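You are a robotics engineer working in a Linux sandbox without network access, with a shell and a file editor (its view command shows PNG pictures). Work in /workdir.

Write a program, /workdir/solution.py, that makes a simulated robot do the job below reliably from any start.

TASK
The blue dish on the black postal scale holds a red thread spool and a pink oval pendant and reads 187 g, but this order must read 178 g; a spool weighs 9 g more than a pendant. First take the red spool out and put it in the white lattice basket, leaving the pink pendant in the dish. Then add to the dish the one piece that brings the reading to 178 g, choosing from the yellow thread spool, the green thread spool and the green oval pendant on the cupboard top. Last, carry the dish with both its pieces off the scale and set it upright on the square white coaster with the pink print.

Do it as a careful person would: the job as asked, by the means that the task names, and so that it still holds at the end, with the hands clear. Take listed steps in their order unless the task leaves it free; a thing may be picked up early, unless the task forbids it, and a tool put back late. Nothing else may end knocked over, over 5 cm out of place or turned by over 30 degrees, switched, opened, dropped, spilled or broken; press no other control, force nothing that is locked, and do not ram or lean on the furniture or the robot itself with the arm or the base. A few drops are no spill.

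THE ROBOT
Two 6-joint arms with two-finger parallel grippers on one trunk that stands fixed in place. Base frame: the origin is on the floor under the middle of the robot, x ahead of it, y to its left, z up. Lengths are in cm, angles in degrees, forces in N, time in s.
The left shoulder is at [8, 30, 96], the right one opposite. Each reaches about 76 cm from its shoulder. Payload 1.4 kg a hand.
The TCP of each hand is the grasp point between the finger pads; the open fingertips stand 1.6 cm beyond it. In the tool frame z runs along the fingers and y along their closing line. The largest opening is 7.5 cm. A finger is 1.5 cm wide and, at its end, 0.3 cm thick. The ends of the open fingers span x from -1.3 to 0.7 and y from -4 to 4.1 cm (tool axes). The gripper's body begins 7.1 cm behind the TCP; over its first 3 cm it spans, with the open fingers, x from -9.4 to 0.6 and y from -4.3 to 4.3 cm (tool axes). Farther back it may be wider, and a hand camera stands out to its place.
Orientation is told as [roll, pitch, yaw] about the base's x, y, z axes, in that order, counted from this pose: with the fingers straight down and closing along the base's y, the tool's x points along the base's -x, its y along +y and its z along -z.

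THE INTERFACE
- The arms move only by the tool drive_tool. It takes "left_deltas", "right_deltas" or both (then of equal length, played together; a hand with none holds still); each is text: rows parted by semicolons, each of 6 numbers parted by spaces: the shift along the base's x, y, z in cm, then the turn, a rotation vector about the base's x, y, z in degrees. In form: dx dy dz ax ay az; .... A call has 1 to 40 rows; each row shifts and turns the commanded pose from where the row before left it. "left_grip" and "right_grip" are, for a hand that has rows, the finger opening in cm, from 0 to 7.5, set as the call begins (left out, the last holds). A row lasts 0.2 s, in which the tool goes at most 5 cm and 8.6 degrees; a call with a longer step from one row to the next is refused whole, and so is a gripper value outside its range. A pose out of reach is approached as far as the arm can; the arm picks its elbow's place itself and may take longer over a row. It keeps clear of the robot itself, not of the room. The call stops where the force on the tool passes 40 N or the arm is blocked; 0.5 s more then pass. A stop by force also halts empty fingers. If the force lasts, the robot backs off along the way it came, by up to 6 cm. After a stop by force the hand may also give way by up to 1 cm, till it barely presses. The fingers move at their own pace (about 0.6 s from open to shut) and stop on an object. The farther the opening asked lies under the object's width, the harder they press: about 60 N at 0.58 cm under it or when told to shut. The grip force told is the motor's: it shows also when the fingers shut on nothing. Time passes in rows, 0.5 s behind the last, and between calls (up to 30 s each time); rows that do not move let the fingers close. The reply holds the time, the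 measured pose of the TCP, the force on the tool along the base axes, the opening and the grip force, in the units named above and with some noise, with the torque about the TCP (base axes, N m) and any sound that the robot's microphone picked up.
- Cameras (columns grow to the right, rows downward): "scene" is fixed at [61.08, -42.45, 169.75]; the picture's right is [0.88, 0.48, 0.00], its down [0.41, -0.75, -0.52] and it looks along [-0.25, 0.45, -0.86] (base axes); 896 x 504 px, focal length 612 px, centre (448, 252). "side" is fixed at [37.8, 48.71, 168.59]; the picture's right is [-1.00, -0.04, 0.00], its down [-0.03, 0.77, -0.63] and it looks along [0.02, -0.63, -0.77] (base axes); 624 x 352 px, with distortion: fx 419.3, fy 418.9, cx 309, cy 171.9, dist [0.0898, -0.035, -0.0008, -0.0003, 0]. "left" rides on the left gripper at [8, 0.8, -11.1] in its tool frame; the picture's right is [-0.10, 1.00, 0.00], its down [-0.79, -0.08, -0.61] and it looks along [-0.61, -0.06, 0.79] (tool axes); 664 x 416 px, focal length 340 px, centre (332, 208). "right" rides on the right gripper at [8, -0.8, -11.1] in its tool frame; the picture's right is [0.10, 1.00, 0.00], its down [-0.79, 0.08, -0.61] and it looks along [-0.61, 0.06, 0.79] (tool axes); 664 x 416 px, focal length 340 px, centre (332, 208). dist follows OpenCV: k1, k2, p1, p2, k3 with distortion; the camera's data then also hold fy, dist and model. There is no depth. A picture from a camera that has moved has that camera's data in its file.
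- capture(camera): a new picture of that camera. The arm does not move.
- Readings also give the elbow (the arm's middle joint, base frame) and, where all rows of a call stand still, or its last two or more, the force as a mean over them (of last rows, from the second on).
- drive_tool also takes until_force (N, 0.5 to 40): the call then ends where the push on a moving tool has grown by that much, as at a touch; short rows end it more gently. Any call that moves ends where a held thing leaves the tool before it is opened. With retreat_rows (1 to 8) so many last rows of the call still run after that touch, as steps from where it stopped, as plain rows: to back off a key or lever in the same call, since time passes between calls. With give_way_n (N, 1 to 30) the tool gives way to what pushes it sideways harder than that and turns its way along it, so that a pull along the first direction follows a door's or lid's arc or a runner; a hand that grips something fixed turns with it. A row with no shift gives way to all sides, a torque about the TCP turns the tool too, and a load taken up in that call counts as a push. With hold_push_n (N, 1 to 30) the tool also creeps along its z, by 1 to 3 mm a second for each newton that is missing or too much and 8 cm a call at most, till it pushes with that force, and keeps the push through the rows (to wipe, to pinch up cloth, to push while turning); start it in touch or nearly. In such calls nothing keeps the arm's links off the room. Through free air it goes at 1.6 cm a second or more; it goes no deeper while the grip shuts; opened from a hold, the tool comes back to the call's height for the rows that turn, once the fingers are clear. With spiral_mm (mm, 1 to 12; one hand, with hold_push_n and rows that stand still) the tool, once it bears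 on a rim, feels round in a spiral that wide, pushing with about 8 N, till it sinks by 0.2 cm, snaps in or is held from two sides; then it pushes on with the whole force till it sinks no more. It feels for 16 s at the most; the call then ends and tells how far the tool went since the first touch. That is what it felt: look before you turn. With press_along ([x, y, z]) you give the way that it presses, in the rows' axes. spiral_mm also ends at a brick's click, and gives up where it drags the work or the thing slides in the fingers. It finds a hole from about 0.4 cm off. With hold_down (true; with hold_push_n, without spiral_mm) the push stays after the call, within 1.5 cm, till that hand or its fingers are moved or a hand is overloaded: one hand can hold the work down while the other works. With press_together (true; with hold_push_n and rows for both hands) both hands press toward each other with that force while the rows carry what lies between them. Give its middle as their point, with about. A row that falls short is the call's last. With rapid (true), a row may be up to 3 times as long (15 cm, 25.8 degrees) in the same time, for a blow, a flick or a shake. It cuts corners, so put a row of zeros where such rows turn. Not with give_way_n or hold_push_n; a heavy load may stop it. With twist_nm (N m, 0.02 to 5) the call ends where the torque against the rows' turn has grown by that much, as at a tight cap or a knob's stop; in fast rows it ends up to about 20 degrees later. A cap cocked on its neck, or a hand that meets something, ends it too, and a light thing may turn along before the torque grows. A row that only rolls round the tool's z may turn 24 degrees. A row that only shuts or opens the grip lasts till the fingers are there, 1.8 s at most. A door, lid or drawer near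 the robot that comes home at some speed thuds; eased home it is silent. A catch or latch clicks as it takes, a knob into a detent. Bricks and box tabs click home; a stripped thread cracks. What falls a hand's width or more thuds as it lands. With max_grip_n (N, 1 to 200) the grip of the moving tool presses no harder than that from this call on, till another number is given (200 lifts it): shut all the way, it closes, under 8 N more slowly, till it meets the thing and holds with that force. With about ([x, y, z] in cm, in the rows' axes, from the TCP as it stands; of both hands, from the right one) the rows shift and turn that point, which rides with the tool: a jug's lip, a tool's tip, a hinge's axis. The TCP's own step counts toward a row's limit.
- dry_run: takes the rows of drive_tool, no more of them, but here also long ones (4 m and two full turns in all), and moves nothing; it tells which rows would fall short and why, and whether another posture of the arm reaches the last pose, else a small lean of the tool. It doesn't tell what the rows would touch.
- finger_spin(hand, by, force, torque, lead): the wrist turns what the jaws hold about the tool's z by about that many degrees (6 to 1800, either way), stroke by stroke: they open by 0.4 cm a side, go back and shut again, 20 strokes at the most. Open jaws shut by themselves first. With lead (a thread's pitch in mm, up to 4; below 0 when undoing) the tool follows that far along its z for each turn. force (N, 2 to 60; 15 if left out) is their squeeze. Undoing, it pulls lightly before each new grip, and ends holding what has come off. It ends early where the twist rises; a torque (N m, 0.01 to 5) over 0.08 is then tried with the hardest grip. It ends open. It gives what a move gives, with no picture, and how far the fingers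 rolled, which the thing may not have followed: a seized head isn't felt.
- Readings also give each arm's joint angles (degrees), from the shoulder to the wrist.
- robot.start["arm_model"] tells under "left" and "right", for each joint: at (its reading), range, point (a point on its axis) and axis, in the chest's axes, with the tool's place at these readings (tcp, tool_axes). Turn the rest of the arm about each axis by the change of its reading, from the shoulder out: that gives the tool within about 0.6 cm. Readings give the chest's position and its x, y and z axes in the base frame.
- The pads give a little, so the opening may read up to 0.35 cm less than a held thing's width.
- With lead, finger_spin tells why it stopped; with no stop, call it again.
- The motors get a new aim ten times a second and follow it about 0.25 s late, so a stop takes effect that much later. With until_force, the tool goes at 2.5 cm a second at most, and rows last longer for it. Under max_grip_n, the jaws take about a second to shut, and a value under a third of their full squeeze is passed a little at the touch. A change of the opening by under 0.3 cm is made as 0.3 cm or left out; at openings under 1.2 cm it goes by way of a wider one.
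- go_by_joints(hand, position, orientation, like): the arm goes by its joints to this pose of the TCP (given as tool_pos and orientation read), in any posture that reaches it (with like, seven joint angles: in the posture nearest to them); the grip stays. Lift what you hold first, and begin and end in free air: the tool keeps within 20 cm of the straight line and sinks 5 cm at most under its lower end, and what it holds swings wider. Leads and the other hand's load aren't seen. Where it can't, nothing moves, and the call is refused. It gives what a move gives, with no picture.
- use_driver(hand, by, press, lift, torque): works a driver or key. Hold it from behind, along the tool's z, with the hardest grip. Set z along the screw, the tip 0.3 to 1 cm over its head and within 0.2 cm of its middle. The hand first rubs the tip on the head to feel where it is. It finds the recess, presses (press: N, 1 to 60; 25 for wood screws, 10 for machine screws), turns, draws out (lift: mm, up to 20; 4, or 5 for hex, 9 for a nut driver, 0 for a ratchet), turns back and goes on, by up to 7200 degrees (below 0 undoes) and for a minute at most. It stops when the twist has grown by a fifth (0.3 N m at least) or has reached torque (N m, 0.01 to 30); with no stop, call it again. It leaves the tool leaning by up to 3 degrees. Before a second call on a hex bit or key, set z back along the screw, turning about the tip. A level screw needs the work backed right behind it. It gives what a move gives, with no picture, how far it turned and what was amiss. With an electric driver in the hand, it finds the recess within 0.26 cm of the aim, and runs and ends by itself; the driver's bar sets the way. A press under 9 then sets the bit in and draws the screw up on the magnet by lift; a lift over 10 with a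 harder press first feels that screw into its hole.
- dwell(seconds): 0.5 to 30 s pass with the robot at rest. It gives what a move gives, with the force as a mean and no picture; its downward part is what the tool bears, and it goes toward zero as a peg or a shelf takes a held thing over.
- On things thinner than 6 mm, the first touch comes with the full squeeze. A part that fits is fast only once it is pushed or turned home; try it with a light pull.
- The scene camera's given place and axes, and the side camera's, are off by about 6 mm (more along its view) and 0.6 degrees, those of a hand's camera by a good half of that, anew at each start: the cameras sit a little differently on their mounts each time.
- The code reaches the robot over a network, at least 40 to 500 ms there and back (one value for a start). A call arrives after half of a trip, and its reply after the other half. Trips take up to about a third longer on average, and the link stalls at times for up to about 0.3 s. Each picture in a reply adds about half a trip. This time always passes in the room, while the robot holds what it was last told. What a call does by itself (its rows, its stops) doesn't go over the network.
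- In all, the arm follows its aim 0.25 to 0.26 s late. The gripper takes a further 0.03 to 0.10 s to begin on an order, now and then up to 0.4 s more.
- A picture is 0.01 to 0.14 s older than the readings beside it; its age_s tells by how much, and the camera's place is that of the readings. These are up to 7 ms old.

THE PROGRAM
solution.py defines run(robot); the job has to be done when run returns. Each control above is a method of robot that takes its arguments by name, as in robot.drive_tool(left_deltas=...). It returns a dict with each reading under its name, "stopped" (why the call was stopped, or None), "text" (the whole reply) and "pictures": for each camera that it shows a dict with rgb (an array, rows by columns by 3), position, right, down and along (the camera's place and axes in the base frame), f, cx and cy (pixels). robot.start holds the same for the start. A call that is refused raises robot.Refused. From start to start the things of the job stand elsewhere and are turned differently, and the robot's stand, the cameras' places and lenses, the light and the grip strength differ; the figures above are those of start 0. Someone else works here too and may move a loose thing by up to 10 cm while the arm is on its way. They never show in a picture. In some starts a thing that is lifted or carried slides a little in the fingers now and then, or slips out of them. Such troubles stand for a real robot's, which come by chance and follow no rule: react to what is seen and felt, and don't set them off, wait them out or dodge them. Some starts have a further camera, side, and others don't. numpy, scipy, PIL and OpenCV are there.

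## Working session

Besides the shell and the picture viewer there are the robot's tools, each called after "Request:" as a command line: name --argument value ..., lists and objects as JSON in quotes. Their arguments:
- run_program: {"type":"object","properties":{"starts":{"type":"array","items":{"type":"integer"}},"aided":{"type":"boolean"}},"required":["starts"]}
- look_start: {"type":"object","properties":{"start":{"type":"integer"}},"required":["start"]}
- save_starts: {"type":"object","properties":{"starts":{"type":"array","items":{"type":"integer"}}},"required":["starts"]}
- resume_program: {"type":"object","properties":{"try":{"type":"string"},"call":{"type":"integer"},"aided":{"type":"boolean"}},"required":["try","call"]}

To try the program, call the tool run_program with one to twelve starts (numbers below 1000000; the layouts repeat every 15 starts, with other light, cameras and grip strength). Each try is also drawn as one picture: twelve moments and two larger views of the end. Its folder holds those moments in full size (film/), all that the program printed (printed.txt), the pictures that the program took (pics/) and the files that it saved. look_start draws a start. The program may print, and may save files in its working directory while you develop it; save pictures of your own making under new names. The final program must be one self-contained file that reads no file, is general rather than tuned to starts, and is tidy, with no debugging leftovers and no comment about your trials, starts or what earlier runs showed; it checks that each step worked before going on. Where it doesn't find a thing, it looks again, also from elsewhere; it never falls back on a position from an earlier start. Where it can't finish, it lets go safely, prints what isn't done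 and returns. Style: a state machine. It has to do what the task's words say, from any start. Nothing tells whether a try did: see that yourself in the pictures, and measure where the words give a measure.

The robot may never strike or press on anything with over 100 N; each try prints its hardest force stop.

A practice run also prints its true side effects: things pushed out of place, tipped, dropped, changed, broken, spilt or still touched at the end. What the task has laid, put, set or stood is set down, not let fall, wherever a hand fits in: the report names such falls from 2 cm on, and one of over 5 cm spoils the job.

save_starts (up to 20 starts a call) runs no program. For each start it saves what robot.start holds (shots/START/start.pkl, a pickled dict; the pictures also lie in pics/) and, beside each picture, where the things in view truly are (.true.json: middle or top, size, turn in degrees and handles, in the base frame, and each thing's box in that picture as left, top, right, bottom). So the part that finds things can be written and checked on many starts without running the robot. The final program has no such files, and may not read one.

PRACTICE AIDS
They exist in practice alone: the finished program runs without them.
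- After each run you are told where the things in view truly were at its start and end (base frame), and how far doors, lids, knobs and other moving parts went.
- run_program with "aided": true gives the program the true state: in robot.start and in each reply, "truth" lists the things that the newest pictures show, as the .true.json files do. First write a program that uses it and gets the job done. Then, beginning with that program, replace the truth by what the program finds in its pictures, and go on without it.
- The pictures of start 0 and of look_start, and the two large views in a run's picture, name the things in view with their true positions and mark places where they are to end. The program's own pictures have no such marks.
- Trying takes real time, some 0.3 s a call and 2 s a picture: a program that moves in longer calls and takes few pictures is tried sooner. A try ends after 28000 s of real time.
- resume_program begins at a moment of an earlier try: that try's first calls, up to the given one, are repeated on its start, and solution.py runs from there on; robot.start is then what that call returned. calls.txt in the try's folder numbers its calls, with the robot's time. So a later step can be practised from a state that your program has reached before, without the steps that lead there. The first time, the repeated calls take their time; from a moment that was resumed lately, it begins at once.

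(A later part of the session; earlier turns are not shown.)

```bash
cd /workdir && sed -n 420,900p dev/p2.py; cat dev/hook.py
```

```text
    if not lying(pose):
        neck = pose.place(SPOOL.middle) + (SPOOL_HEIGHT / 2 - 1.1) * UP
        return [(abs(tilt - 32) / 10 + abs(swing) / 15,
                 holding(neck, aimed(azimuth + swing, tilt), [0, 0, 0.8]))
                for swing in range(-45, 46, 15) for tilt in range(12, 49, 4)]
    headings = bearing(pose.axis) + np.array([0, 180])
    return [(abs(tilt - 10) / 20 + abs(roll) / 12 + abs((heading - azimuth + 180) % 360 - 180) / 60,
             holding(pose.place(SPOOL.middle), aimed(heading, tilt, roll), [0, 0, 0.9]))
            for heading in headings for tilt in range(-10, 46, 5) for roll in range(-30, 31, 10)]


def pendant_grasps(pose, azimuth):
    grasps = []
    for swing in range(-90, 91, 10):
        off_loop = abs((azimuth + swing - bearing(pose.R[:, 0])) % 180 - 90)
        for tilt in range(0, 41, 4):
            grasp = holding(pose.p, aimed(azimuth + swing, tilt), [0, 0, 1.25])
            tips = grasp.place(finger_points(FINGER[:1, 0]))[:, 2].min()
            grasps.append((abs(tilt - 8) / 10 + abs(swing) / 30 + max(0, 45 - off_loop) / 3,
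                           grasp.shifted((pose.p[2] - tips) * UP)))
    return grasps


def dish_grasps(pose, azimuth):
    depth, grasps = 1.9, []
    radius = DISH_RIM - DISH_WALL / 2 - depth * np.tan(np.radians(DISH_SLOPE))
    for swing in range(-100, 21, 10):
        inward = azimuth + swing - bearing(pose.R[:, 0])
        wall = -radius * level(inward) + (DISH_HEIGHT - depth) * UP
        for tilt in (16, 24, 32, 40):
            grasps.append((abs(swing + 20) / 20 + tilt / 10, pose @ holding(
                wall, aimed(inward + 90, tilt, -DISH_SLOPE), [-0.1, 0, 0.8])))
    return grasps


@dataclass(frozen=True, eq=False)
class Errand:
    thing: Kind
    goal: Kind
    grasps: Callable        # (thing's pose, the arm's azimuth) -> (cost, tool pose) options
    width: tuple            # least and greatest opening while it is held
    opening: float          # when the fingers go round it
    release: float          # when they let go
    standoff: float         # height above the grasp from which the hand comes straight down
    spots: np.ndarray       # where it may be set, in the goal's frame
    swings: tuple           # turns about the vertical between grasp and release

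    def __str__(self):
        return f"the {self.thing.name} {'on' if self.goal is COASTER else 'in'} the {self.goal.name}"


DISH_SPOTS = np.vstack([ring(radius, 0, 24) for radius in np.arange(0.25, 2.6, 0.25)])
ERRANDS = (
    Errand(SPOOL, BASKET, spool_grasps, (2.0, 3.2), 4.6, 3.7, 3.0,
           grid(*(BASKET_HALF - BASKET_WALL - SPOOL_RADIUS - 0.05), 0.1), range(-60, 61, 10)),
    Errand(GREEN_PENDANT, DISH, pendant_grasps, (2.8, 3.9), 5.4, 4.2, 2.5,
           DISH_SPOTS, range(-120, 121, 10)),
    Errand(DISH, COASTER, dish_grasps, (0.0, 1.5), 4.0, 3.5, 3.5,
           np.zeros((1, 3)), range(-24, 25, 6)))


def plan_grasp(world, arm, errand):
    """The grasp that keeps the open hand best clear of everything else."""
    pose, others = world.poses[errand.thing], world.besides(errand.thing)
    hand, options = hand_points(errand.opening), []
    for cost, grasp in errand.grasps(pose, arm.azimuth(pose.p)):
        touching, near = (world.lowest(grasp.p[None], hand @ grasp.R.T, others, margin)[0] - grasp.p[2]
                          for margin in (0.1, 0.7))
        if touching < 0.6:
            options.append((cost + 8 * max(0, touching - 0.2) + 2 * np.clip(near - 0.2, 0, 1),
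                            grasp.shifted(max(0, touching - 0.3) * UP)))
    if errand.thing is not DISH:
        return arm.cheapest(options, errand.standoff)
    above = world.poses[errand.goal].p + (errand.standoff + errand.goal.floor) * UP
    return arm.cheapest(options, errand.standoff, lambda grasp: [
        upright(above, swing) @ grasp.shifted(-pose.p) for swing in errand.swings[1:-1]])


def plan_release(world, arm, errand, held, attitude):
    """The tool pose that sets the held thing lowest and freest in its goal.

    held: the thing's pose in the tool frame; attitude: its orientation when it was at rest.
    """
    goal = world.poses[errand.goal]
    contents = [kind for kind in world.contents(errand.goal) if kind is not errand.thing]
    azimuth, spots = arm.azimuth(goal.p), goal.place(errand.spots)
    middle = held.place(errand.thing.middle)
    body, hand = held.place(errand.thing.hull) - middle, hand_points(errand.release) - middle
    hand = hand[hand[:, 2] > -6]
    tippable = errand.thing in PENDANTS or lying(Pose(spots[0], attitude))
    options = []
    for swing in errand.swings:
        for tip in range(0, 41, 5) if tippable else (0,):
            R = turn(tip * level(azimuth - 90)) @ yaw(swing) @ attitude @ held.R.T
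            askew = abs((bearing(R[:, 1]) - 90 - azimuth + 180) % 360 - 180)
            if errand.thing is not DISH and (askew > 45 or not arm.reaches(
                    Pose(goal.p - 2 * level(azimuth) + 3 * UP, R))):
                continue
            walls = world.lowest(spots, body @ R.T, [errand.goal], 0.0)
            heights = [np.maximum(walls, world.lowest(spots, body @ R.T, contents, margin))
                       for margin in (-0.1, 0.05, 0.2, 0.35, 0.5)]
            costs = heights[0] + np.mean(heights, axis=0) + 0.02 * np.linalg.norm(errand.spots, axis=1)
            best = np.argsort(costs)[:60]
            fingers = world.lowest(spots[best], hand @ R.T, [errand.goal, *contents], 0.15)
            rest = np.maximum(heights[0][best], fingers)
            costs = costs[best] + 3 * (rest - heights[0][best]) + tip / 60
            costs += abs(swing) / 30 if errand.thing is DISH else askew / 150
            options += [(costs[k], Pose(np.r_[spots[best[k], :2], rest[k]] - R @ middle, R))
                        for k in np.argsort(costs)[:12]]
    return arm.cheapest(options, errand.standoff)


# ---------------------------------------------------------------------------- the job

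class State(Enum):
    SURVEY = auto()         # park the arms and look from the fixed cameras
    CHOOSE = auto()         # take the next errand and find its thing and its goal
    INSPECT = auto()        # look at the goal from close by
    APPROACH = auto()       # bring the hand above the thing
    GRASP = auto()          # take hold of it and lift it
    CARRY = auto()          # bring it above the goal
    RELEASE = auto()        # set it down
    CHECK = auto()          # see that it is where it belongs
    RECOVER = auto()        # after a setback: empty the hand safely
    FINISH = auto()
    END = auto()


SWEEP = [np.array([x, y, TOP]) for x in (53, 39) for y in (0, 14, -15, 28)]
SETBACKS = 2               # that are borne before giving up


class Job:
    def __init__(self, robot):
        self.robot, self.world = robot, World()
        self.eyes = Eyes(robot, self.world)
        self.arms = [Arm(robot, side) for side in ("right", "left")]
        self.arm, self.todo = self.arms[0], list(ERRANDS)
        self.grasp = self.release = self.held = self.attitude = None
        self.setbacks = self.rounds = 0
        self.started = False

    @property
    def errand(self):
        return self.todo[0]

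    def run(self):
        steps = {State.SURVEY: self.survey, State.CHOOSE: self.choose, State.INSPECT: self.inspect,
                 State.APPROACH: self.approach, State.GRASP: self.take, State.CARRY: self.carry,
                 State.RELEASE: self.set_down, State.CHECK: self.check,
                 State.RECOVER: self.recover, State.FINISH: self.finish}
        state = State.SURVEY
        while state is not State.END:
            try:
                state = steps[state]()
            except (Setback, self.robot.Refused) as setback:
                print(f"{state.name}: {setback}")
                self.setbacks += 1
                state = State.RECOVER if self.setbacks < SETBACKS + 3 else State.END
        for errand in self.todo:
            print(f"Not done: {errand}.")

    # -- looking

    def use_arm_for(self, *points):
        self.arm = min(self.arms, key=lambda arm: sum(gap(arm.base, p) ** 2 for p in points))
        for arm in self.arms:
            if arm is not self.arm:
                arm.park()

    def see(self, kind, view=None):
        """Whether the hand's camera finds this thing. What it stands in is noted first."""
        view = view or self.arm.look()
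        for bearer in (DISH, BASKET, SCALE) if kind not in BEARERS else ():
            if self.world.holds(bearer, kind, 4.0 if bearer is SCALE else 0.0):
                self.eyes.sight(self.arm, view, bearer)
                break
        return self.eyes.sight(self.arm, view, kind)

    def look_at(self, point):
        self.arm.travel(self.arm.viewpoint(point), opening=WIDE)
        return self.arm.look()

    def search(self, kind):
        """Look at each place where the thing may be, then all over the top."""
        known = [self.world.poses[kind]] if kind in self.world.poses else []
        places = [pose.p + kind.middle for pose in known + self.eyes.hints.get(kind, [])] + SWEEP
        for k, place in enumerate(places):
            if all(gap(place, tried) > 3 for tried in places[:k]):
                self.use_arm_for(place)
                try:
                    view = self.look_at(place)
                except Setback:
                    continue
                if self.see(kind, view):
                    return
        raise Setback(f"the {kind.name} wasn't found")

    def again(self, state):
        """Repeat a step because a thing has moved, but not for ever."""
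        self.rounds += 1
        if self.rounds > 6:
            raise Setback(f"the hand doesn't come into line for {self.errand}")
        return state

    def see_held(self, view):
        """Note how the thing sits in the fingers, and return the view without it."""
        arm, thing = self.arm, self.errand.thing
        low, high = self.errand.width
        if not low <= arm.opening <= high:
            raise Setback(f"the {thing.name} isn't in the fingers")
        for shift, tilt, reach in ((0.5, 5, 0.8),) if thing is DISH else ((0.03, 0.5, 0.15), (0.5, 8, 0.8)):
            seen = best_fit(view, thing, [arm.tool @ self.held], [shift] * 3 + [tilt] * 3, reach, 0.2)
            if seen:
                self.held = arm.tool.inverse() @ seen.pose
                break
        return view.without(view.shape((arm.tool @ self.held).place(thing.hull)))

    def see_goal(self):
        """Look at the held thing and past it. Tells whether the goal shows."""
        view, goal = self.see_held(self.arm.look()), self.errand.goal
        if not self.eyes.sight(self.arm, view, goal, least_shown=0.2):
            return False
        for kind in self.world.contents(goal):
            if kind in TAPES or kind is PINK_PENDANT:
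                self.eyes.sight(self.arm, view, kind, least_shown=0.6)
        return True

    # -- the states

    def survey(self):
        for arm in self.arms:
            if self.started:
                arm.park()
            else:
                arm.leave_start()
        self.started = True
        self.eyes.survey()
        return State.CHOOSE

    def choose(self):
        if not self.todo:
            return State.FINISH
        world, thing, goal = self.world, self.errand.thing, self.errand.goal
        self.rounds = 0
        for kind in (DISH, goal):
            if kind not in world.poses:
                self.search(kind)
        if thing not in world.poses:
            hints = [world.poses[DISH]] if thing is SPOOL else self.eyes.hints[thing]
            if hints and not self.setbacks:
                world.put(thing, upright([*hints[0].p[:2], world.ground(thing, hints[0].p)]))
            else:
                self.search(thing)
        self.use_arm_for(world.poses[thing].p, world.poses[goal].p)
        return State.INSPECT

    def inspect(self):
        world, goal = self.world, self.errand.goal
        for _ in range(2):
            place = world.poses[goal].p + goal.middle
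            view = self.look_at(place)
            if not self.see(goal, view):
                del world.poses[goal]
                raise Setback(f"the {goal.name} isn't where it was")
            if gap(place, world.poses[goal].p) < 3:
                break
        for kind in {BASKET: TAPES, DISH: (PINK_PENDANT,)}.get(goal, ()):
            world.poses.pop(kind, None)
            self.eyes.sight(self.arm, view, kind)
        self.eyes.spare_spools(self.arm, view)
        return State.APPROACH

    def approach(self):
        arm, errand = self.arm, self.errand
        planned = plan_grasp(self.world, arm, errand)
        arm.travel(arm.aloft(planned), opening=errand.opening)
        if not self.see(errand.thing):
            raise Setback(f"the {errand.thing.name} isn't where it was")
        self.grasp = plan_grasp(self.world, arm, errand)
        if gap(self.grasp.p, planned.p) > 3 or angle_between(self.grasp, planned) > 30:
            return self.again(State.APPROACH)
        return State.GRASP

    def take(self):
        arm, errand, world = self.arm, self.errand, self.world
        thing = errand.thing
        for rise, slack in ((errand.standoff, 2.0), (0.0, 0.6)):
            arm.settle(self.grasp.shifted(errand.standoff * UP), within=0.25)
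            if not rise:
                arm.descend(self.grasp)
            before = world.poses[thing].place(thing.middle)
            seen = self.see(thing)
            shift = world.poses[thing].place(thing.middle) - before
            if not seen or np.linalg.norm(shift) > slack:
                arm.go(self.grasp.shifted(errand.standoff * UP))
                return self.again(State.APPROACH)
            self.grasp = self.grasp.shifted(shift)
        arm.grip(0.0)
        pose = world.poses[thing]
        self.attitude = pose.R if lying(pose) else righting(pose.axis) @ pose.R
        self.held = arm.tool.inverse() @ pose
        if thing is not DISH:
            self.held = self.held.shifted(-self.held.place(thing.middle) * [0, 1, 0])
        self.grasp = arm.tool
        arm.go(arm.tool.shifted((2.0 if thing is DISH else errand.standoff) * UP), pace=1.0)
        self.see_held(arm.look())
        return State.CARRY

    def entry(self):
        """The pose from which the held thing is lowered, with its foot just inside the goal."""
        goal = self.errand.goal
        foot = underside(self.errand.thing, self.release @ self.held)
        return self.release.shifted(max(self.world.poses[goal].p[2] + goal.height - 1 - foot, 1.5) * UP)

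    def inward(self):
        """A step away from the goal's wall."""
        way = (self.world.poses[self.errand.goal].p - (self.release @ self.held).p) * [1, 1, 0]
        return way * min(1.0, 1.0 / (np.linalg.norm(way) + 1e-6))

    def plan_release(self):
        self.release = plan_release(self.world, self.arm, self.errand, self.held, self.attitude)

    def carry_to(self, end):
        """Carry the held thing to above this pose, just high enough to clear all on the way."""
        arm, thing = self.arm, self.errand.thing
        begin = arm.tool.turned(righting((arm.tool @ self.held).axis)) if thing is DISH else arm.tool
        shape = np.vstack([self.held.place(thing.hull), hand_points(arm.opening)])
        z = 1.5 + max(self.world.lowest(pose.p[None], shape @ pose.R.T, self.world.besides(thing), 1.5)[0]
                      for pose in (begin.toward(end, share) for share in np.linspace(0, 1, 16)))
        pace = 1.5 if thing is DISH else 2.5
        for pose in (begin, end):
            arm.settle(pose.at_height(z) if thing is DISH else arm.aloft(pose, z), 0.6, pace)

    def carry(self):
        self.plan_release()
        planned = self.release
        self.carry_to(self.entry().shifted(self.inward()))
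        if not self.see_goal():
            goal = self.errand.goal
            places = (self.eyes.from_afar(view, goal) for view in self.eyes.fixed_views())
            pose = next((pose for pose in places if pose), None)
            if pose and gap(pose.p, self.world.poses[goal].p) > 3:
                self.world.put(goal, pose)
                return self.again(State.CARRY)
            if goal is not COASTER:
                raise Setback(f"the {goal.name} doesn't show past the hand")
        self.plan_release()
        if gap(self.release.p, planned.p) > 3 or angle_between(self.release, planned) > 30:
            return self.again(State.CARRY)
        return State.RELEASE

    def set_down(self):
        arm, errand, world = self.arm, self.errand, self.world
        above = self.entry().shifted(self.inward())
        arm.settle(above.at_height(max(arm.tool.p[2], above.p[2])), 0.5, pace=1.5)
        arm.settle(above, 0.3, pace=1.5)
        before = world.poses[errand.goal].p
        self.see_goal()
        if gap(world.poses[errand.goal].p, before) > 1.5:
            return self.again(State.CARRY)
        self.plan_release()
        arm.settle(self.entry(), 0.15, pace=1.0)
        arm.descend(self.release)
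        self.let_go()
        return State.CHECK

    def let_go(self):
        arm, errand = self.arm, self.errand
        self.world.put(errand.thing, arm.tool @ self.held)
        arm.grip(errand.release)
        self.held = None
        arm.go(arm.tool.shifted(errand.standoff * UP), pace=1.0)
        arm.climb()

    def check(self):
        errand, world = self.errand, self.world
        view = self.look_at(world.poses[errand.goal].p + errand.goal.middle)
        if errand.thing is DISH:
            done = self.see(DISH, view) and gap(world.poses[DISH].p, world.poses[COASTER].p) < 1.5
        else:
            done = self.see(errand.goal, view) and self.eyes.in_goal(view, errand)
        if not done:
            raise Setback(f"{errand} doesn't show")
        self.todo.pop(0)
        return State.CHOOSE

    def recover(self):
        if self.todo:
            if self.held and self.errand.width[0] <= self.arm.opening <= self.errand.width[1]:
                self.carry_to(self.grasp)
                self.arm.descend(self.grasp)
                self.let_go()
            self.held = None
            if self.errand.thing is not DISH:
                self.world.poses.pop(self.errand.thing, None)
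        return State.SURVEY if self.setbacks < SETBACKS else State.FINISH

    def finish(self):
        for arm in self.arms:
            arm.park()
        return State.END


def run(robot):
    Job(robot).run()


# ============================ DEV HOOK (not part of the final program)
import pickle, time
np.set_printoptions(precision=2, suppress=True, linewidth=200)
_L = open("log.txt", "w"); _S = dict(n=0, truth={}, im=None, state="")
_D = []
def _log(*a): print(*a, file=_L, flush=True)
_NAMES = {"dish": "blue bead dish", "scale": "postal scale", "basket": "white basket", "coaster": "pink inked coaster", "red spool": "thread spool",
          "green pendant": "green resin pendant", "pink pendant": "pink resin pendant", "purple tape": "purple paper tape", "pink tape": "pink paper tape"}
class _Robot:
    def __init__(s, r): s.r = r; s.start = r.start; s.Refused = r.Refused; s.calls = 0
    def capture(s, camera):
        d = s.r.capture(camera=camera); s.calls += 1; _S["n"] += 1; _S["truth"] = d.get("truth") or []
        _S["name"] = "v%03d_%s" % (_S["n"], camera); _S["im"] = d["pictures"][camera]["rgb"].copy(); _S["cap"] = d
        _log("#%d capture" % s.calls, _S["name"]); return d
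    def drive_tool(s, **k):
        d = s.r.drive_tool(**k); s.calls += 1; side = "left" if "left_deltas" in k else "right"
        rows = np.array([r.split() for r in k[side + "_deltas"].split(";")], float)
        _D.append((side, rows, k, d)); pickle.dump(({a: b for a, b in s.start.items() if a != "pictures"}, _D), open("drives.pkl", "wb"))
        _log("#%d t%.1f" % (s.calls, d["clock"]), side[0], len(rows), "d", rows.sum(0)[:3], "%.0fdeg" % np.linalg.norm(rows.sum(0)[3:]), "->", np.array(d[side + "_tool_pos"]), "F", d[side + "_force"], "w", d[side + "_grip_width"], d[side + "_grasp_force"],
             {a: b for a, b in k.items() if "deltas" not in a} or "", d["stopped"] or "", [l for l in d["text"].split("\n") if "reach" in l or "sound" in l or "heard" in l] or "")
        return d
def _draw(view, kind, pose, col):
    for c in kind.outline(pose.local(view.camera.p)):
        uv = view.project(pose.place(c.points))
        for u in uv[view.shows(uv)]: cv2.circle(_S["im"], tuple((u * 16).astype(int).tolist()), 11, col, -1, cv2.LINE_AA, 4)
_best_fit = best_fit
def best_fit(view, kind, seeds, doubt, reach, least_shown=0.3):
    r = _best_fit(view, kind, seeds, doubt, reach, least_shown)
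    if r:
        _draw(view, kind, r.pose, (255, 255, 0)); m = r.pose.place(kind.middle)
        T = [t for t in _S["truth"] if t["name"] == _NAMES.get(kind.name)]
        t = min(T, key=lambda t: gap(np.array(t["centre"]), m)) if T else None
        _log("   fit", kind.name, r.pose.p, "lean %.1f share %.2f shown %.2f" % (lean(r.pose.axis), r.share, r.shown), *(("err", m - t["centre"], "true tilt", t["tilt"]) if t else ()))
    else:
        fs = [f for f in (fit(view, kind.outline, p, doubt, reach) for p in seeds) if f]; f = max(fs, key=lambda f: f.merit, default=None)
        if f: _draw(view, kind, f.pose, (255, 0, 0))
        _log("   NOFIT", kind.name, len(seeds), *((f.pose.p, "share %.2f shown %.2f" % (f.share, f.shown)) if f else ()))
    im = _S["im"].copy(); cv2.putText(im, _S["name"] + " " + _S["state"], (4, 14), 0, 0.5, (0, 255, 255), 1)
    cv2.imwrite(_S["name"] + ".jpg", im[:, :, ::-1]); return r
_look = Arm.look
def _look2(self):
    v = _look(self); j = _S["job"]
    pickle.dump(dict(cap=_S["cap"], tool=(self.tool.p, self.tool.R), mount=(self.mount.p, self.mount.R), opening=self.opening, state=_S["state"], trued=self.trued,
                     held=j.held and (j.held.p, j.held.R), world={k.name: (p.p, p.R) for k, p in j.world.poses.items()}), open(_S["name"] + ".pkl", "wb"))
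    return v
Arm.look = _look2
_true_up = Arm.true_up
def _true_up2(self, seen, foot):
    r = _true_up(self, seen, foot); _log("   twist", turn_vector(self.twist), "rise %.2f" % self.rise); return r
Arm.true_up = _true_up2
def _wrap(name):
    f = getattr(Job, name)
    def g(self):
        _S["state"] = name; _S["job"] = self; _log("==", name, self.todo[0] if self.todo else "", "cpu %.1f" % time.process_time())
        try: return f(self)
        except Exception as e: _log("!!", repr(e)); raise
    setattr(Job, name, g)
for _n in "survey choose inspect approach take carry set_down check recover finish".split(): _wrap(_n)
def _say(f, tag):
    def g(world, arm, *a):
        p = f(world, arm, *a); _log("   plan", tag, p.p, "heading %.0f az %.0f lean %.0f" % (bearing(p.R[:, 1]) - 90, arm.azimuth(p.p), lean(-p.axis)),
                                    *(("held", a[1].p, turn_vector(a[1].R @ aimed(0)), "foot", (p @ a[1]).p - world.poses[a[0].goal].p) if len(a) > 1 else ())); return p
    return g
plan_grasp, plan_release = _say(plan_grasp, "grasp"), _say(plan_release, "release")
def run(robot):
    Job(_Robot(robot)).run()
```

```bash
cd /workdir && cat runs/005_start0/log.txt | cut -c1-200
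```

```text
== survey the red spool in the basket cpu 0.4
#1 t1.1 r 2 d [-3.65 -0.2   1.5 ] 1deg -> [ 27.19 -29.91  89.86] F [3.1, 2.1, -0.1] w 7.49 0.1   
#2 t2.8 r 6 d [0.   0.   8.14] 0deg -> [ 26.96 -29.96  97.74] F [0.8, -0.9, -1.7] w 7.49 0.2   
#3 t4.0 r 3 d [-0.28  3.62  0.26] 13deg -> [ 26.78 -26.38  98.51] F [3.9, -0.8, 2.4] w 7.49 0.1 {'right_grip': 7.5}  
#4 t5.8 l 6 d [0.   0.   9.37] 0deg -> [39.82 30.09 97.6 ] F [-2.6, -0.9, -2.4] w 7.49 0.0   
#5 t7.9 l 8 d [-14.09   7.1    0.4 ] 22deg -> [25.85 37.15 98.39] F [5.3, 2.3, 3.1] w 7.49 0.0 {'left_grip': 7.5}  
#6 capture v001_scene
   fit scale [50.74 -0.8  86.23] lean 0.8 share 0.92 shown 1.00 err [-0.06  0.19  1.23] true tilt 0
   fit coaster [60.88 17.88 86.46] lean 0.2 share 1.00 shown 1.00 err [-0.02  0.08  1.46] true tilt 0
   fit basket [ 47.07 -21.16  87.32] lean 0.3 share 1.00 shown 1.00 err [ 0.08 -0.15  2.32] true tilt 0
   fit dish [52.66 -1.34 88.95] lean 0.7 share 1.00 shown 1.00 err [ 0.07 -0.37  2.2 ] true tilt 0
#7 capture v002_side
== choose the red spool in the basket cpu 1.1
== inspect the red spool in the basket cpu 1.1
#8 t11.2 r 9 d [17.91  6.63 -0.51] 4deg -> [ 44.52 -19.94  98.08] F [-8.6, -1.9, -3.9] w 7.49 0.0 {'right_grip': 7.5}  
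#9 capture v003_right
   fit basket [ 47.01 -20.1   85.18] lean 3.0 share 1.00 shown 0.96 err [-0.05  0.76  0.18] true tilt 0
   twist [-2.38  1.78  0.  ] rise -0.16
   fit purple tape [ 45.71 -17.47  85.29] lean 0.2 share 0.83 shown 1.00 err [-0.09  0.23 -0.01] true tilt 0
   fit pink tape [ 47.48 -23.28  85.29] lean 0.1 share 1.00 shown 1.00 err [-0.32  0.22  0.04] true tilt 0
== approach the red spool in the basket cpu 1.3
   plan grasp [52.06 -0.4  91.03] heading 33 az 33 lean 32
#10 t14.0 r 10 d [ 7.58 19.54  0.08] 31deg -> [52.18 -0.61 98.45] F [-0.5, -1.2, -0.3] w 4.61 0.1 {'right_grip': 4.6}  
#11 capture v004_right
   fit dish [52.3  -0.49 87.16] lean 1.4 share 1.00 shown 0.72 err [-0.3   0.44  0.41] true tilt 0
   twist [-3.59  2.47 -0.  ] rise -0.52
   fit red spool [51.89 -2.54 87.19] lean 0.2 share 0.88 shown 0.70 err [-0.31  0.25  0.04] true tilt 0
   plan grasp [51.53 -2.76 91.07] heading 31 az 31 lean 32
== take the red spool in the basket cpu 1.4
#12 t15.4 r 3 d [-0.62 -2.19 -3.8 ] 2deg -> [51.59 -2.35 93.8 ] F [9.1, 6.1, 2.2] w 4.61 0.1   
#13 t16.1 r 1 d [-0.06 -0.41  0.79] 1deg -> [51.55 -2.72 94.31] F [9.9, 6.1, 1.4] w 4.61 0.1   
#14 t16.9 r 1 d [-0.02 -0.04  0.28] 0deg -> [51.59 -2.8  94.4 ] F [2.9, 2.6, -0.2] w 4.61 0.2   
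#15 capture v005_right
   fit dish [52.7  -0.74 86.78] lean 1.1 share 0.84 shown 0.86 err [0.06 0.29 0.02] true tilt 0
   twist [-2.54  2.89  0.03] rise -0.50
   fit red spool [52.01 -2.56 87.21] lean 0.8 share 0.79 shown 0.73 err [-0.08  0.21  0.06] true tilt 0
#16 t17.8 r 1 d [ 0.1  -0.    0.23] 1deg -> [51.6  -2.93 94.82] F [5.9, 2.9, 0.5] w 4.61 0.1   
#17 t18.6 r 1 d [ 0.05  0.15 -0.23] 0deg -> [51.75 -2.77 94.87] F [4.1, 3.1, 2.6] w 4.61 0.0   
#18 t19.4 r 1 d [-0.1  -0.01 -0.28] 1deg -> [51.68 -2.84 94.81] F [2.3, 0.0, 0.8] w 4.61 0.0   
#19 t20.3 r 2 d [-0.03  0.06 -1.61] 0deg -> [51.6  -2.77 93.36] F [3.2, 1.6, 1.3] w 4.61 0.1   
#20 t21.6 r 5 d [ 0.05 -0.01 -1.77] 0deg -> [51.65 -2.78 93.09] F [-0.8, 0.3, -1.0] w 4.61 0.1 {'until_force': 10.0} stopped in row 4 (right hand): the force on the tool changed by as much as was aske
#21 capture v006_right
   fit dish [52.39 -0.65 86.79] lean 0.7 share 0.86 shown 0.81 err [-0.18  0.33  0.04] true tilt 0
   twist [-3.2   2.61  0.01] rise -0.49
   fit red spool [52.   -2.46 87.19] lean 1.0 share 0.69 shown 0.67 err [-0.13  0.31  0.04] true tilt 0
#22 t22.8 r 1 d [0. 0. 0.] 0deg -> [51.62 -2.78 93.2 ] F [1.0, 0.9, -0.1] w 2.64 60.1 {'right_grip': 0.0}  
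#23 t24.3 r 5 d [0. 0. 3.] 0deg -> [51.59 -2.85 95.92] F [0.8, -1.1, 0.2] w 2.64 59.9   
#24 capture v007_right
   fit red spool [52.02 -2.56 89.96] lean 0.0 share 0.59 shown 0.93 err [-0.18  0.44  0.01] true tilt 0
== carry the red spool in the basket cpu 1.7
   plan release [ 48.67 -19.99  90.74] heading 1 az 13 lean 32 held [2.47 0.06 4.87] [ 7.8  31.73 30.03] foot [2.42 0.72 0.3 ]
#25 t26.2 r 3 d [0.   0.   3.44] 0deg -> [51.46 -2.84 99.71] F [-7.3, -6.1, -4.3] w 2.64 59.4   
#26 t29.2 r 12 d [ -3.75 -17.43  -0.38] 30deg -> [ 47.68 -20.03  98.64] F [7.4, 3.2, 2.9] w 2.64 60.2   
#27 t29.9 r 1 d [ 0.03 -0.24  0.69] 1deg -> [ 47.78 -20.26  99.31] F [2.6, 2.2, 0.4] w 2.64 60.0   
#28 capture v008_right
   fit red spool [ 48.28 -20.29  93.39] lean 0.1 share 0.69 shown 0.93 err [ 0.18  0.01 -0.26] true tilt 0
   fit basket [ 47.07 -20.93  84.85] lean 1.1 share 0.95 shown 0.48 err [ 0.04  0.12 -0.15] true tilt 0
   NOFIT purple tape 5 [ 45.68 -17.75  85.29] share 1.00 shown 0.25
   NOFIT pink tape 5 [ 46.93 -17.41  85.3 ] share 1.00 shown 0.28
   plan release [ 48.83 -20.21  90.7 ] heading 1 az 13 lean 32 held [2.43 0.06 4.85] [ 7.87 31.69 30.  ] foot [2.42 0.72 0.3 ]
== set_down the red spool in the basket cpu 3.1
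#29 t31.5 r 1 d [ 0.12 -0.21  0.  ] 0deg -> [ 47.85 -20.48  99.32] F [3.7, 2.2, -0.6] w 2.64 60.1   
#30 t32.9 r 4 d [ 0.02 -0.02 -3.43] 0deg -> [ 47.88 -20.51  96.31] F [2.1, 1.2, 1.0] w 2.64 60.1   
#31 t33.6 r 1 d [-0.01  0.01 -0.42] 1deg -> [ 47.86 -20.56  96.04] F [1.7, 1.1, 0.7] w 2.64 60.0   
#32 capture v009_right
   fit red spool [ 48.44 -20.54  90.15] lean 0.8 share 0.65 shown 0.93 err [ 0.21  0.06 -0.2 ] true tilt 0
   fit basket [ 47.06 -20.87  84.83] lean 0.9 share 0.92 shown 0.72 err [ 0.06  0.18 -0.17] true tilt 0
   twist [-2.3   2.52  0.03] rise -0.32
   fit purple tape [ 45.89 -17.52  85.28] lean 0.2 share 0.88 shown 0.69 err [ 0.09  0.18 -0.02] true tilt 0
   fit pink tape [ 47.7  -23.37  85.29] lean 0.2 share 1.00 shown 0.67 err [-0.1   0.13  0.04] true tilt 0
   plan release [ 48.96 -19.75  90.68] heading 1 az 13 lean 32 held [2.42 0.07 4.83] [ 7.8  31.38 30.02] foot [2.42 0.95 0.3 ]
#33 t35.6 r 3 d [ 1.1   0.79 -0.31] 1deg -> [ 48.97 -20.    95.67] F [-4.3, -2.9, -1.6] w 2.64 59.7   
#34 t36.4 r 1 d [-0.01  0.25  0.03] 0deg -> [ 48.97 -19.7   95.71] F [-7.1, -2.8, -2.5] w 2.64 60.1   
#35 t37.5 r 3 d [-0.01 -0.05 -2.35] 0deg -> [ 49.07 -19.7   93.86] F [0.5, -0.4, 1.7] w 2.64 59.7   
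#36 t39.7 r 8 d [-0.11 -0.05 -2.86] 0deg -> [ 49.07 -19.68  90.91] F [4.2, 0.8, 3.9] w 2.64 59.8 {'until_force': 10.0}  
#37 t40.7 r 1 d [0. 0. 0.] 0deg -> [ 49.07 -19.7   90.9 ] F [-0.4, -0.7, 1.5] w 3.74 0.0 {'right_grip': 3.7}  
#38 t42.2 r 5 d [0. 0. 3.] 0deg -> [ 48.94 -19.73  92.59] F [-0.8, -1.1, -3.2] w 3.74 0.1   
#39 t43.6 r 4 d [0.   0.   5.73] 0deg -> [ 49.02 -19.73  98.07] F [3.9, 0.0, -1.0] w 3.74 0.0   
== check the red spool in the basket cpu 3.9
#40 t45.5 r 6 d [-3.93 -0.19  0.25] 26deg -> [ 44.99 -19.79  99.55] F [-9.1, -0.1, -5.3] w 7.49 0.0 {'right_grip': 7.5}  
#41 capture v010_right
   fit basket [ 46.61 -20.9   84.93] lean 0.7 share 1.00 shown 1.00 err [-0.35  0.1  -0.07] true tilt 0
   twist [-2.51  1.84  0.01] rise -0.28
== choose the green pendant in the dish cpu 4.0
#42 t48.0 r 9 d [-18.25  -6.56  -1.25] 3deg -> [ 26.98 -26.37  98.15] F [2.3, 2.1, 1.2] w 7.49 0.1 {'right_grip': 7.5}  
== inspect the green pendant in the dish cpu 4.0
#43 t52.5 l 19 d [ 22.41 -35.61  -0.39] 57deg -> [48.34  1.72 98.42] F [-6.5, 5.1, -2.7] w 7.49 0.0 {'left_grip': 7.5}  
#44 capture v011_left
   fit dish [52.75 -2.38 88.03] lean 3.9 share 1.00 shown 0.94 err [ 0.03 -1.25  1.27] true tilt 0
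   twist [ 0.97  3.73 -0.  ] rise -0.85
   fit pink pendant [53.81 -1.09 87.16] lean 0.6 share 0.89 shown 1.00 err [-0.29 -0.39 -0.09] true tilt 0
== approach the green pendant in the dish cpu 4.2
   plan grasp [39.47 12.44 86.68] heading -28 az -28 lean 8
#45 t54.7 l 7 d [-8.9  10.75  0.44] 18deg -> [39.57 12.07 98.15] F [7.3, -4.2, 2.3] w 5.4 0.1 {'left_grip': 5.4}  
#46 capture v012_left
   fit scale [50.64 -1.51 84.59] lean 0.3 share 0.99 shown 0.68 err [-0.16 -0.5  -0.41] true tilt 0
   fit green pendant [39.52 11.08 84.98] lean 0.5 share 0.97 shown 1.00 err [-0.19 -0.92 -0.07] true tilt 0
   plan grasp [39.38 11.19 86.66] heading -39 az -29 lean 8
== take the green pendant in the dish cpu 4.5
#47 t56.8 l 6 d [-0.21 -0.86 -8.11] 11deg -> [39.28 11.56 90.71] F [1.1, 0.4, 2.0] w 5.4 0.1   
#48 t57.5 l 1 d [ 0.1  -0.37 -0.7 ] 1deg -> [39.25 11.28 89.84] F [-0.8, 0.6, 0.0] w 5.4 0.0   
#49 capture v013_left
   NOFIT scale 5 [50.16 -1.51 85.02] share 1.00 shown 0.27
   NOFIT scale 4 [46.76 10.95 85.07] share 0.20 shown 0.42
   fit green pendant [39.29 10.85 84.97] lean 0.2 share 0.86 shown 1.00 err [-0.41 -1.14 -0.08] true tilt 0
#50 t58.8 l 1 d [-0.13 -0.32  0.17] 0deg -> [39.12 10.97 89.9 ] F [-7.0, 4.5, -1.1] w 5.4 0.2   
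#51 t59.8 l 2 d [ 0.03 -0.01 -1.2 ] 1deg -> [39.47 10.68 89.13] F [0.4, 0.2, 2.2] w 5.4 0.1   
#52 t61.4 l 5 d [-0.32  0.28 -1.63] 0deg -> [38.85 10.99 87.33] F [2.5, -1.0, 1.2] w 5.4 0.0 {'until_force': 10.0}  
#53 capture v014_left
   NOFIT scale 5 [46.42 -3.92 85.02] share 0.88 shown 0.27
   NOFIT scale 4 [48.77 -1.34 85.04] share 0.90 shown 0.27
   fit green pendant [39.28 10.85 84.92] lean 0.1 share 0.85 shown 1.00 err [-0.42 -1.15 -0.13] true tilt 0
#54 t63.2 l 1 d [0. 0. 0.] 0deg -> [38.86 10.99 87.31] F [-0.7, 0.0, 2.1] w 3.24 59.8 {'left_grip': 0.0}  
#55 t64.6 l 4 d [0.  0.  2.5] 0deg -> [38.61 11.12 88.64] F [0.7, 0.6, -2.3] w 3.24 60.3   
#56 capture v015_left
   fit green pendant [38.86 10.86 86.19] lean 2.3 share 0.67 shown 0.85 err [-0.43 -1.15 -0.06] true tilt 2
== carry the green pendant in the dish cpu 5.3
   plan release [50.89  0.17 89.18] heading -49 az -34 lean 23 held [-0.17 -0.02  1.63] [ -10.31    3.97 -135.1 ] foot [-0.8   1.46  0.95]
#57 t66.7 l 5 d [0.   0.   7.45] 0deg -> [38.74 11.12 96.37] F [0.3, 0.5, -1.8] w 3.24 60.0   
#58 t69.5 l 11 d [ 12.63 -11.83  -0.29] 22deg -> [51.51 -0.67 97.02] F [-7.6, 5.9, -3.1] w 3.24 59.7   
#59 t70.2 l 1 d [-0.14 -0.04 -0.94] 2deg -> [51.36 -0.81 96.17] F [1.6, -1.0, 0.6] w 3.24 59.9   
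#60 capture v016_left
   fit green pendant [52.07 -1.43 93.97] lean 17.6 share 0.76 shown 0.86 err [-0.62 -1.17  0.51] true tilt 19
   fit dish [52.35 -1.93 86.99] lean 0.1 share 1.00 shown 0.79 err [-0.24 -0.93  0.24] true tilt 0
   twist [ 0.96  3.67 -0.  ] rise -1.04
   fit pink pendant [53.95 -1.24 87.1 ] lean 0.3 share 0.88 shown 1.00 err [-0.15 -0.54 -0.15] true tilt 0
   plan release [50.96  0.1  89.13] heading -49 az -34 lean 24 held [-0.17 -0.02  1.65] [ -11.14    4.21 -135.05] foot [-0.8   1.46  0.89]
== set_down the green pendant in the dish cpu 6.3
#61 t71.8 l 2 d [0.02 0.05 0.  ] 3deg -> [51.48 -0.83 95.95] F [-10.1, 6.5, -4.1] w 3.24 59.7   
#62 t72.9 l 3 d [-0.04  0.05 -2.13] 0deg -> [51.44 -0.72 92.94] F [10.0, -7.1, 2.8] w 3.24 60.2   
#63 t73.7 l 1 d [ 0.   -0.06  0.88] 1deg -> [51.24 -0.65 93.56] F [4.8, -3.0, 1.1] w 3.24 60.0   
#64 t74.5 l 1 d [ 0.2  -0.13  0.26] 1deg -> [51.46 -0.77 94.14] F [-2.1, 2.2, -2.7] w 3.24 59.5   
#65 t75.4 l 1 d [-0.02 -0.01 -0.32] 0deg -> [51.53 -0.85 93.94] F [-6.2, 3.6, -3.4] w 3.24 59.1   
#66 capture v017_left
   fit green pendant [52.22 -1.45 91.44] lean 15.2 share 0.77 shown 0.86 err [-0.46 -1.2   0.28] true tilt 17
   fit dish [52.44 -1.91 86.73] lean 0.2 share 1.00 shown 0.81 err [-0.16 -0.9  -0.02] true tilt 0
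   twist [1.15 3.77 0.01] rise -0.97
   fit pink pendant [54.02 -1.17 87.1 ] lean 0.3 share 0.90 shown 0.97 err [-0.08 -0.47 -0.15] true tilt 0
   plan release [50.49 -0.73 89.16] heading -30 az -35 lean 25 held [-0.18 -0.01  1.67] [ -11.57    4.45 -135.02] foot [-1.22  0.7   0.92]
#67 t79.8 l 16 d [-1.1   0.14 -0.18] 20deg -> [50.28 -0.82 93.36] F [7.3, -5.9, 1.2] w 3.24 60.0   
#68 t80.5 l 1 d [0.21 0.09 0.39] 1deg -> [50.56 -0.76 93.95] F [7.3, -5.6, 2.0] w 3.24 60.5   
#69 t81.5 l 1 d [-0.07  0.03 -0.2 ] 0deg -> [50.57 -0.82 93.93] F [10.0, -7.0, 3.9] w 3.24 59.7   
#70 t82.3 l 1 d [-0.08  0.09 -0.18] 0deg -> [50.35 -0.66 93.26] F [5.1, -3.5, 0.5] w 3.24 59.9   
#71 t83.0 l 1 d [ 0.14 -0.07  0.49] 0deg -> [50.48 -0.71 93.94] F [-2.7, 1.3, -2.3] w 3.24 59.2   
#72 t83.8 l 1 d [ 0.01 -0.02 -0.19] 0deg -> [50.5  -0.69 93.97] F [6.8, -4.2, 1.2] w 3.24 59.7   
#73 t85.0 l 3 d [-0.01 -0.04 -1.92] 0deg -> [50.41 -0.72 91.76] F [6.0, -4.4, 1.9] w 3.24 60.3   
#74 t86.5 l 5 d [ 0.08 -0.01 -1.64] 0deg -> [50.57 -0.78 90.46] F [3.3, -2.1, 1.7] w 3.24 59.9 {'until_force': 10.0}  
#75 t87.3 l 1 d [-0.08  0.05 -0.34] 0deg -> [50.62 -0.8  90.48] F [10.1, -7.8, 2.8] w 3.24 60.1 {'until_force': 10.0}  
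#76 t88.3 l 2 d [-0.13  0.07 -0.36] 1deg -> [50.6  -0.8  90.43] F [6.0, -4.9, 2.2] w 3.24 59.8 {'until_force': 10.0}  
#77 t89.2 l 1 d [0. 0. 0.] 0deg -> [50.58 -0.82 90.41] F [2.1, -1.7, 1.5] w 4.22 0.1 {'left_grip': 4.2}  
#78 t90.6 l 4 d [0.  0.  2.5] 0deg -> [50.5  -0.67 92.88] F [-5.9, 3.1, -2.1] w 4.22 0.1   
#79 t92.0 l 4 d [0.   0.   6.09] 3deg -> [50.49 -0.72 98.89] F [-10.5, 7.0, -5.8] w 4.22 0.0   
== check the green pendant in the dish cpu 6.9
#80 t93.0 l 2 d [-1.44  0.62  0.08] 6deg -> [49.28  0.19 99.16] F [-8.9, 6.8, -4.5] w 7.49 0.0 {'left_grip': 7.5}  
#81 capture v018_left
   fit dish [52.36 -1.81 86.72] lean 0.3 share 0.99 shown 1.00 err [-0.24 -0.82 -0.03] true tilt 0
   twist [ 0.89  3.6  -0.  ] rise -0.90
== choose the dish on the coaster cpu 7.0
== inspect the dish on the coaster cpu 7.0
#82 t95.7 l 10 d [ 5.03 19.63 -0.23] 23deg -> [53.93 19.38 98.84] F [-10.8, 2.6, -5.5] w 7.49 0.0 {'left_grip': 7.5}  
#83 capture v019_left
   fit coaster [60.9  17.72 84.79] lean 0.5 share 1.00 shown 1.00 err [ 0.   -0.08 -0.21] true tilt 0
   twist [ 0.64  3.14 -0.01] rise -0.75
== approach the dish on the coaster cpu 7.1
   plan grasp [48.82  2.55 90.72] heading 35 az -33 lean 22
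#84 t98.8 l 12 d [ -5.17 -16.82  -0.1 ] 50deg -> [48.9   2.86 97.88] F [-2.8, 2.7, -1.8] w 4.01 0.0 {'left_grip': 4.0}  
#85 capture v020_left
   fit dish [52.31 -1.83 86.99] lean 0.2 share 1.00 shown 0.77 err [-0.3  -0.83  0.24] true tilt 0
   twist [ 0.53  3.32 -0.01] rise -0.92
   plan grasp [48.73  2.6  90.72] heading 35 az -33 lean 22
== take the dish on the coaster cpu 7.2
#86 t99.9 l 2 d [-0.16 -0.21 -2.71] 1deg -> [48.73  2.68 95.05] F [6.7, -2.8, 1.8] w 4.01 0.1   
#87 capture v021_left
   fit dish [52.31 -1.9  86.84] lean 0.3 share 0.91 shown 0.91 err [-0.3  -0.9   0.09] true tilt 0
   twist [ 0.41  3.58 -0.01] rise -0.94
#88 t101.1 l 1 d [-0.01 -0.11  0.16] 1deg -> [48.71  2.57 95.29] F [9.6, -5.1, 2.2] w 4.01 0.1   
#89 t102.1 l 2 d [ 0.03 -0.04 -1.81] 0deg -> [48.8   2.47 93.63] F [5.2, -2.5, 1.3] w 4.01 0.1   
#90 t103.9 l 6 d [-0.06  0.06 -1.97] 0deg -> [48.78  2.54 91.79] F [3.0, -1.2, 0.7] w 4.01 0.1 {'until_force': 10.0}  
#91 t104.6 l 1 d [-0.04 -0.01 -0.13] 0deg -> [48.73  2.53 91.78] F [1.2, -1.0, 0.3] w 4.01 0.2 {'until_force': 10.0}  
#92 t105.4 l 1 d [ 0.01  0.   -0.12] 0deg -> [48.73  2.53 91.77] F [-1.9, 0.2, 0.1] w 4.01 0.0 {'until_force': 10.0}  
#93 capture v022_left
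   fit dish [52.44 -1.78 86.72] lean 0.2 share 0.82 shown 0.86 err [-0.17 -0.78 -0.03] true tilt 0
   twist [ 0.22  3.74 -0.02] rise -0.85
#94 t106.5 l 1 d [0. 0. 0.] 0deg -> [48.46  2.67 91.63] F [-2.3, 0.0, -0.5] w 0.43 59.9 {'left_grip': 0.0}  
#95 t107.9 l 4 d [0. 0. 2.] 0deg -> [48.03  2.95 92.86] F [-4.2, 2.3, -3.5] w 0.43 59.9   
#96 capture v023_left
   fit dish [52.16 -1.64 87.8 ] lean 1.1 share 0.82 shown 0.76 err [ 0.23 -1.   -0.15] true tilt 1
== carry the dish on the coaster cpu 7.5
   plan release [56.92 22.13 89.71] heading 36 az -9 lean 19 held [ 0.75 -4.99  5.47] [-7.02 18.22 36.91] foot [0.  0.  0.4]
#97 t108.8 l 1 d [0.   0.   0.62] 1deg -> [48.15  2.93 94.09] F [-7.7, 6.0, -5.0] w 0.43 59.9   
#98 t109.5 l 1 d [-0.13 -0.01 -0.63] 1deg -> [48.1   2.93 93.45] F [-4.6, 2.8, -2.5] w 0.43 60.0   
#99 t114.7 l 23 d [ 8.82 19.2   0.01] 2deg -> [56.82 21.85 93.36] F [-10.1, 0.0, -4.4] w 0.43 60.1   
#100 capture v024_left
   fit dish [60.76 17.42 88.22] lean 0.6 share 0.85 shown 0.76 err [ 0.37 -0.26 -0.43] true tilt 1
   fit coaster [60.9  17.69 84.91] lean 0.1 share 1.00 shown 0.44 err [-0.   -0.11 -0.09] true tilt 0
   plan release [56.91 22.11 89.66] heading 36 az -9 lean 19 held [ 0.84 -4.87  5.34] [-6.53 18.58 36.81] foot [0.  0.  0.4]
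== set_down the dish on the coaster cpu 7.6
#101 t115.6 l 1 d [0.05 0.26 0.  ] 1deg -> [56.88 22.07 93.36] F [-4.2, -0.7, -2.0] w 0.43 60.4   
#102 t116.6 l 2 d [ 0.03  0.04 -1.35] 0deg -> [56.88 22.07 91.81] F [2.9, 0.2, -0.7] w 0.43 59.9   
#103 capture v025_left
   fit dish [60.99 17.51 86.5 ] lean 0.0 share 0.82 shown 0.74 err [ 0.59 -0.39 -0.55] true tilt 1
   fit coaster [60.59 17.59 85.32] lean 0.5 share 0.79 shown 0.33 err [-0.31 -0.21  0.32] true tilt 0
   plan release [56.79 22.1  89.82] heading 36 az -9 lean 19 held [ 0.74 -5.06  5.54] [-6.46 18.1  36.84] foot [0.  0.  0.4]
#104 t117.5 l 1 d [-0.1   0.06  0.4 ] 0deg -> [56.74 22.12 91.67] F [5.5, -0.5, -0.3] w 0.43 60.2   
#105 t118.2 l 1 d [ 0.05 -0.02  0.5 ] 0deg -> [56.73 22.09 91.69] F [0.9, 0.1, -2.7] w 0.43 59.9   
#106 t119.0 l 1 d [0.06 0.01 0.48] 0deg -> [56.67 22.18 91.92] F [-5.2, 0.2, -6.1] w 0.43 60.1   
#107 t119.8 l 1 d [ 0.12 -0.08  0.25] 0deg -> [56.72 22.13 92.08] F [2.1, 0.0, -2.2] w 0.43 59.9   
#108 t120.5 l 1 d [ 0.07 -0.03 -0.7 ] 0deg -> [57.05 22.15 92.06] F [8.0, -1.0, -0.8] w 0.43 60.3   
#109 t122.1 l 4 d [-0.26 -0.05 -1.39] 1deg -> [56.21 22.26 90.51] F [-4.1, 0.4, -2.0] w 0.43 59.9 {'until_force': 10.0} stopped in row 4 (left hand): the force on the tool changed by as much as was as
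#110 t123.0 l 1 d [0. 0. 0.] 0deg -> [56.55 22.16 90.94] F [-2.8, 0.3, -1.4] w 3.53 0.0 {'left_grip': 3.5}  
#111 t124.8 l 6 d [0.  0.  3.5] 0deg -> [56.74 22.11 94.69] F [-7.1, 1.1, -2.1] w 3.53 0.1   
#112 t126.0 l 3 d [0.   0.   4.16] 0deg -> [56.8  22.15 99.04] F [-10.3, 1.9, -4.1] w 3.53 0.1   
== check the dish on the coaster cpu 7.7
#113 t129.0 l 12 d [-2.41 -3.54 -0.19] 49deg -> [54.45 18.68 97.98] F [12.9, -2.5, 4.6] w 7.49 0.0 {'left_grip': 7.5}  
#114 capture v026_left
   fit dish [59.72 17.69 85.12] lean 0.1 share 1.00 shown 0.96 err [ 0.11 -0.51 -0.23] true tilt 0
   twist [ 0.18  3.79 -0.02] rise -0.56
== choose  cpu 7.8
== finish  cpu 7.8
#115 t132.9 l 16 d [-28.73  18.53   0.58] 34deg -> [25.98 37.07 99.26] F [2.5, -0.3, 1.2] w 7.49 0.0 {'left_grip': 7.5}  
```

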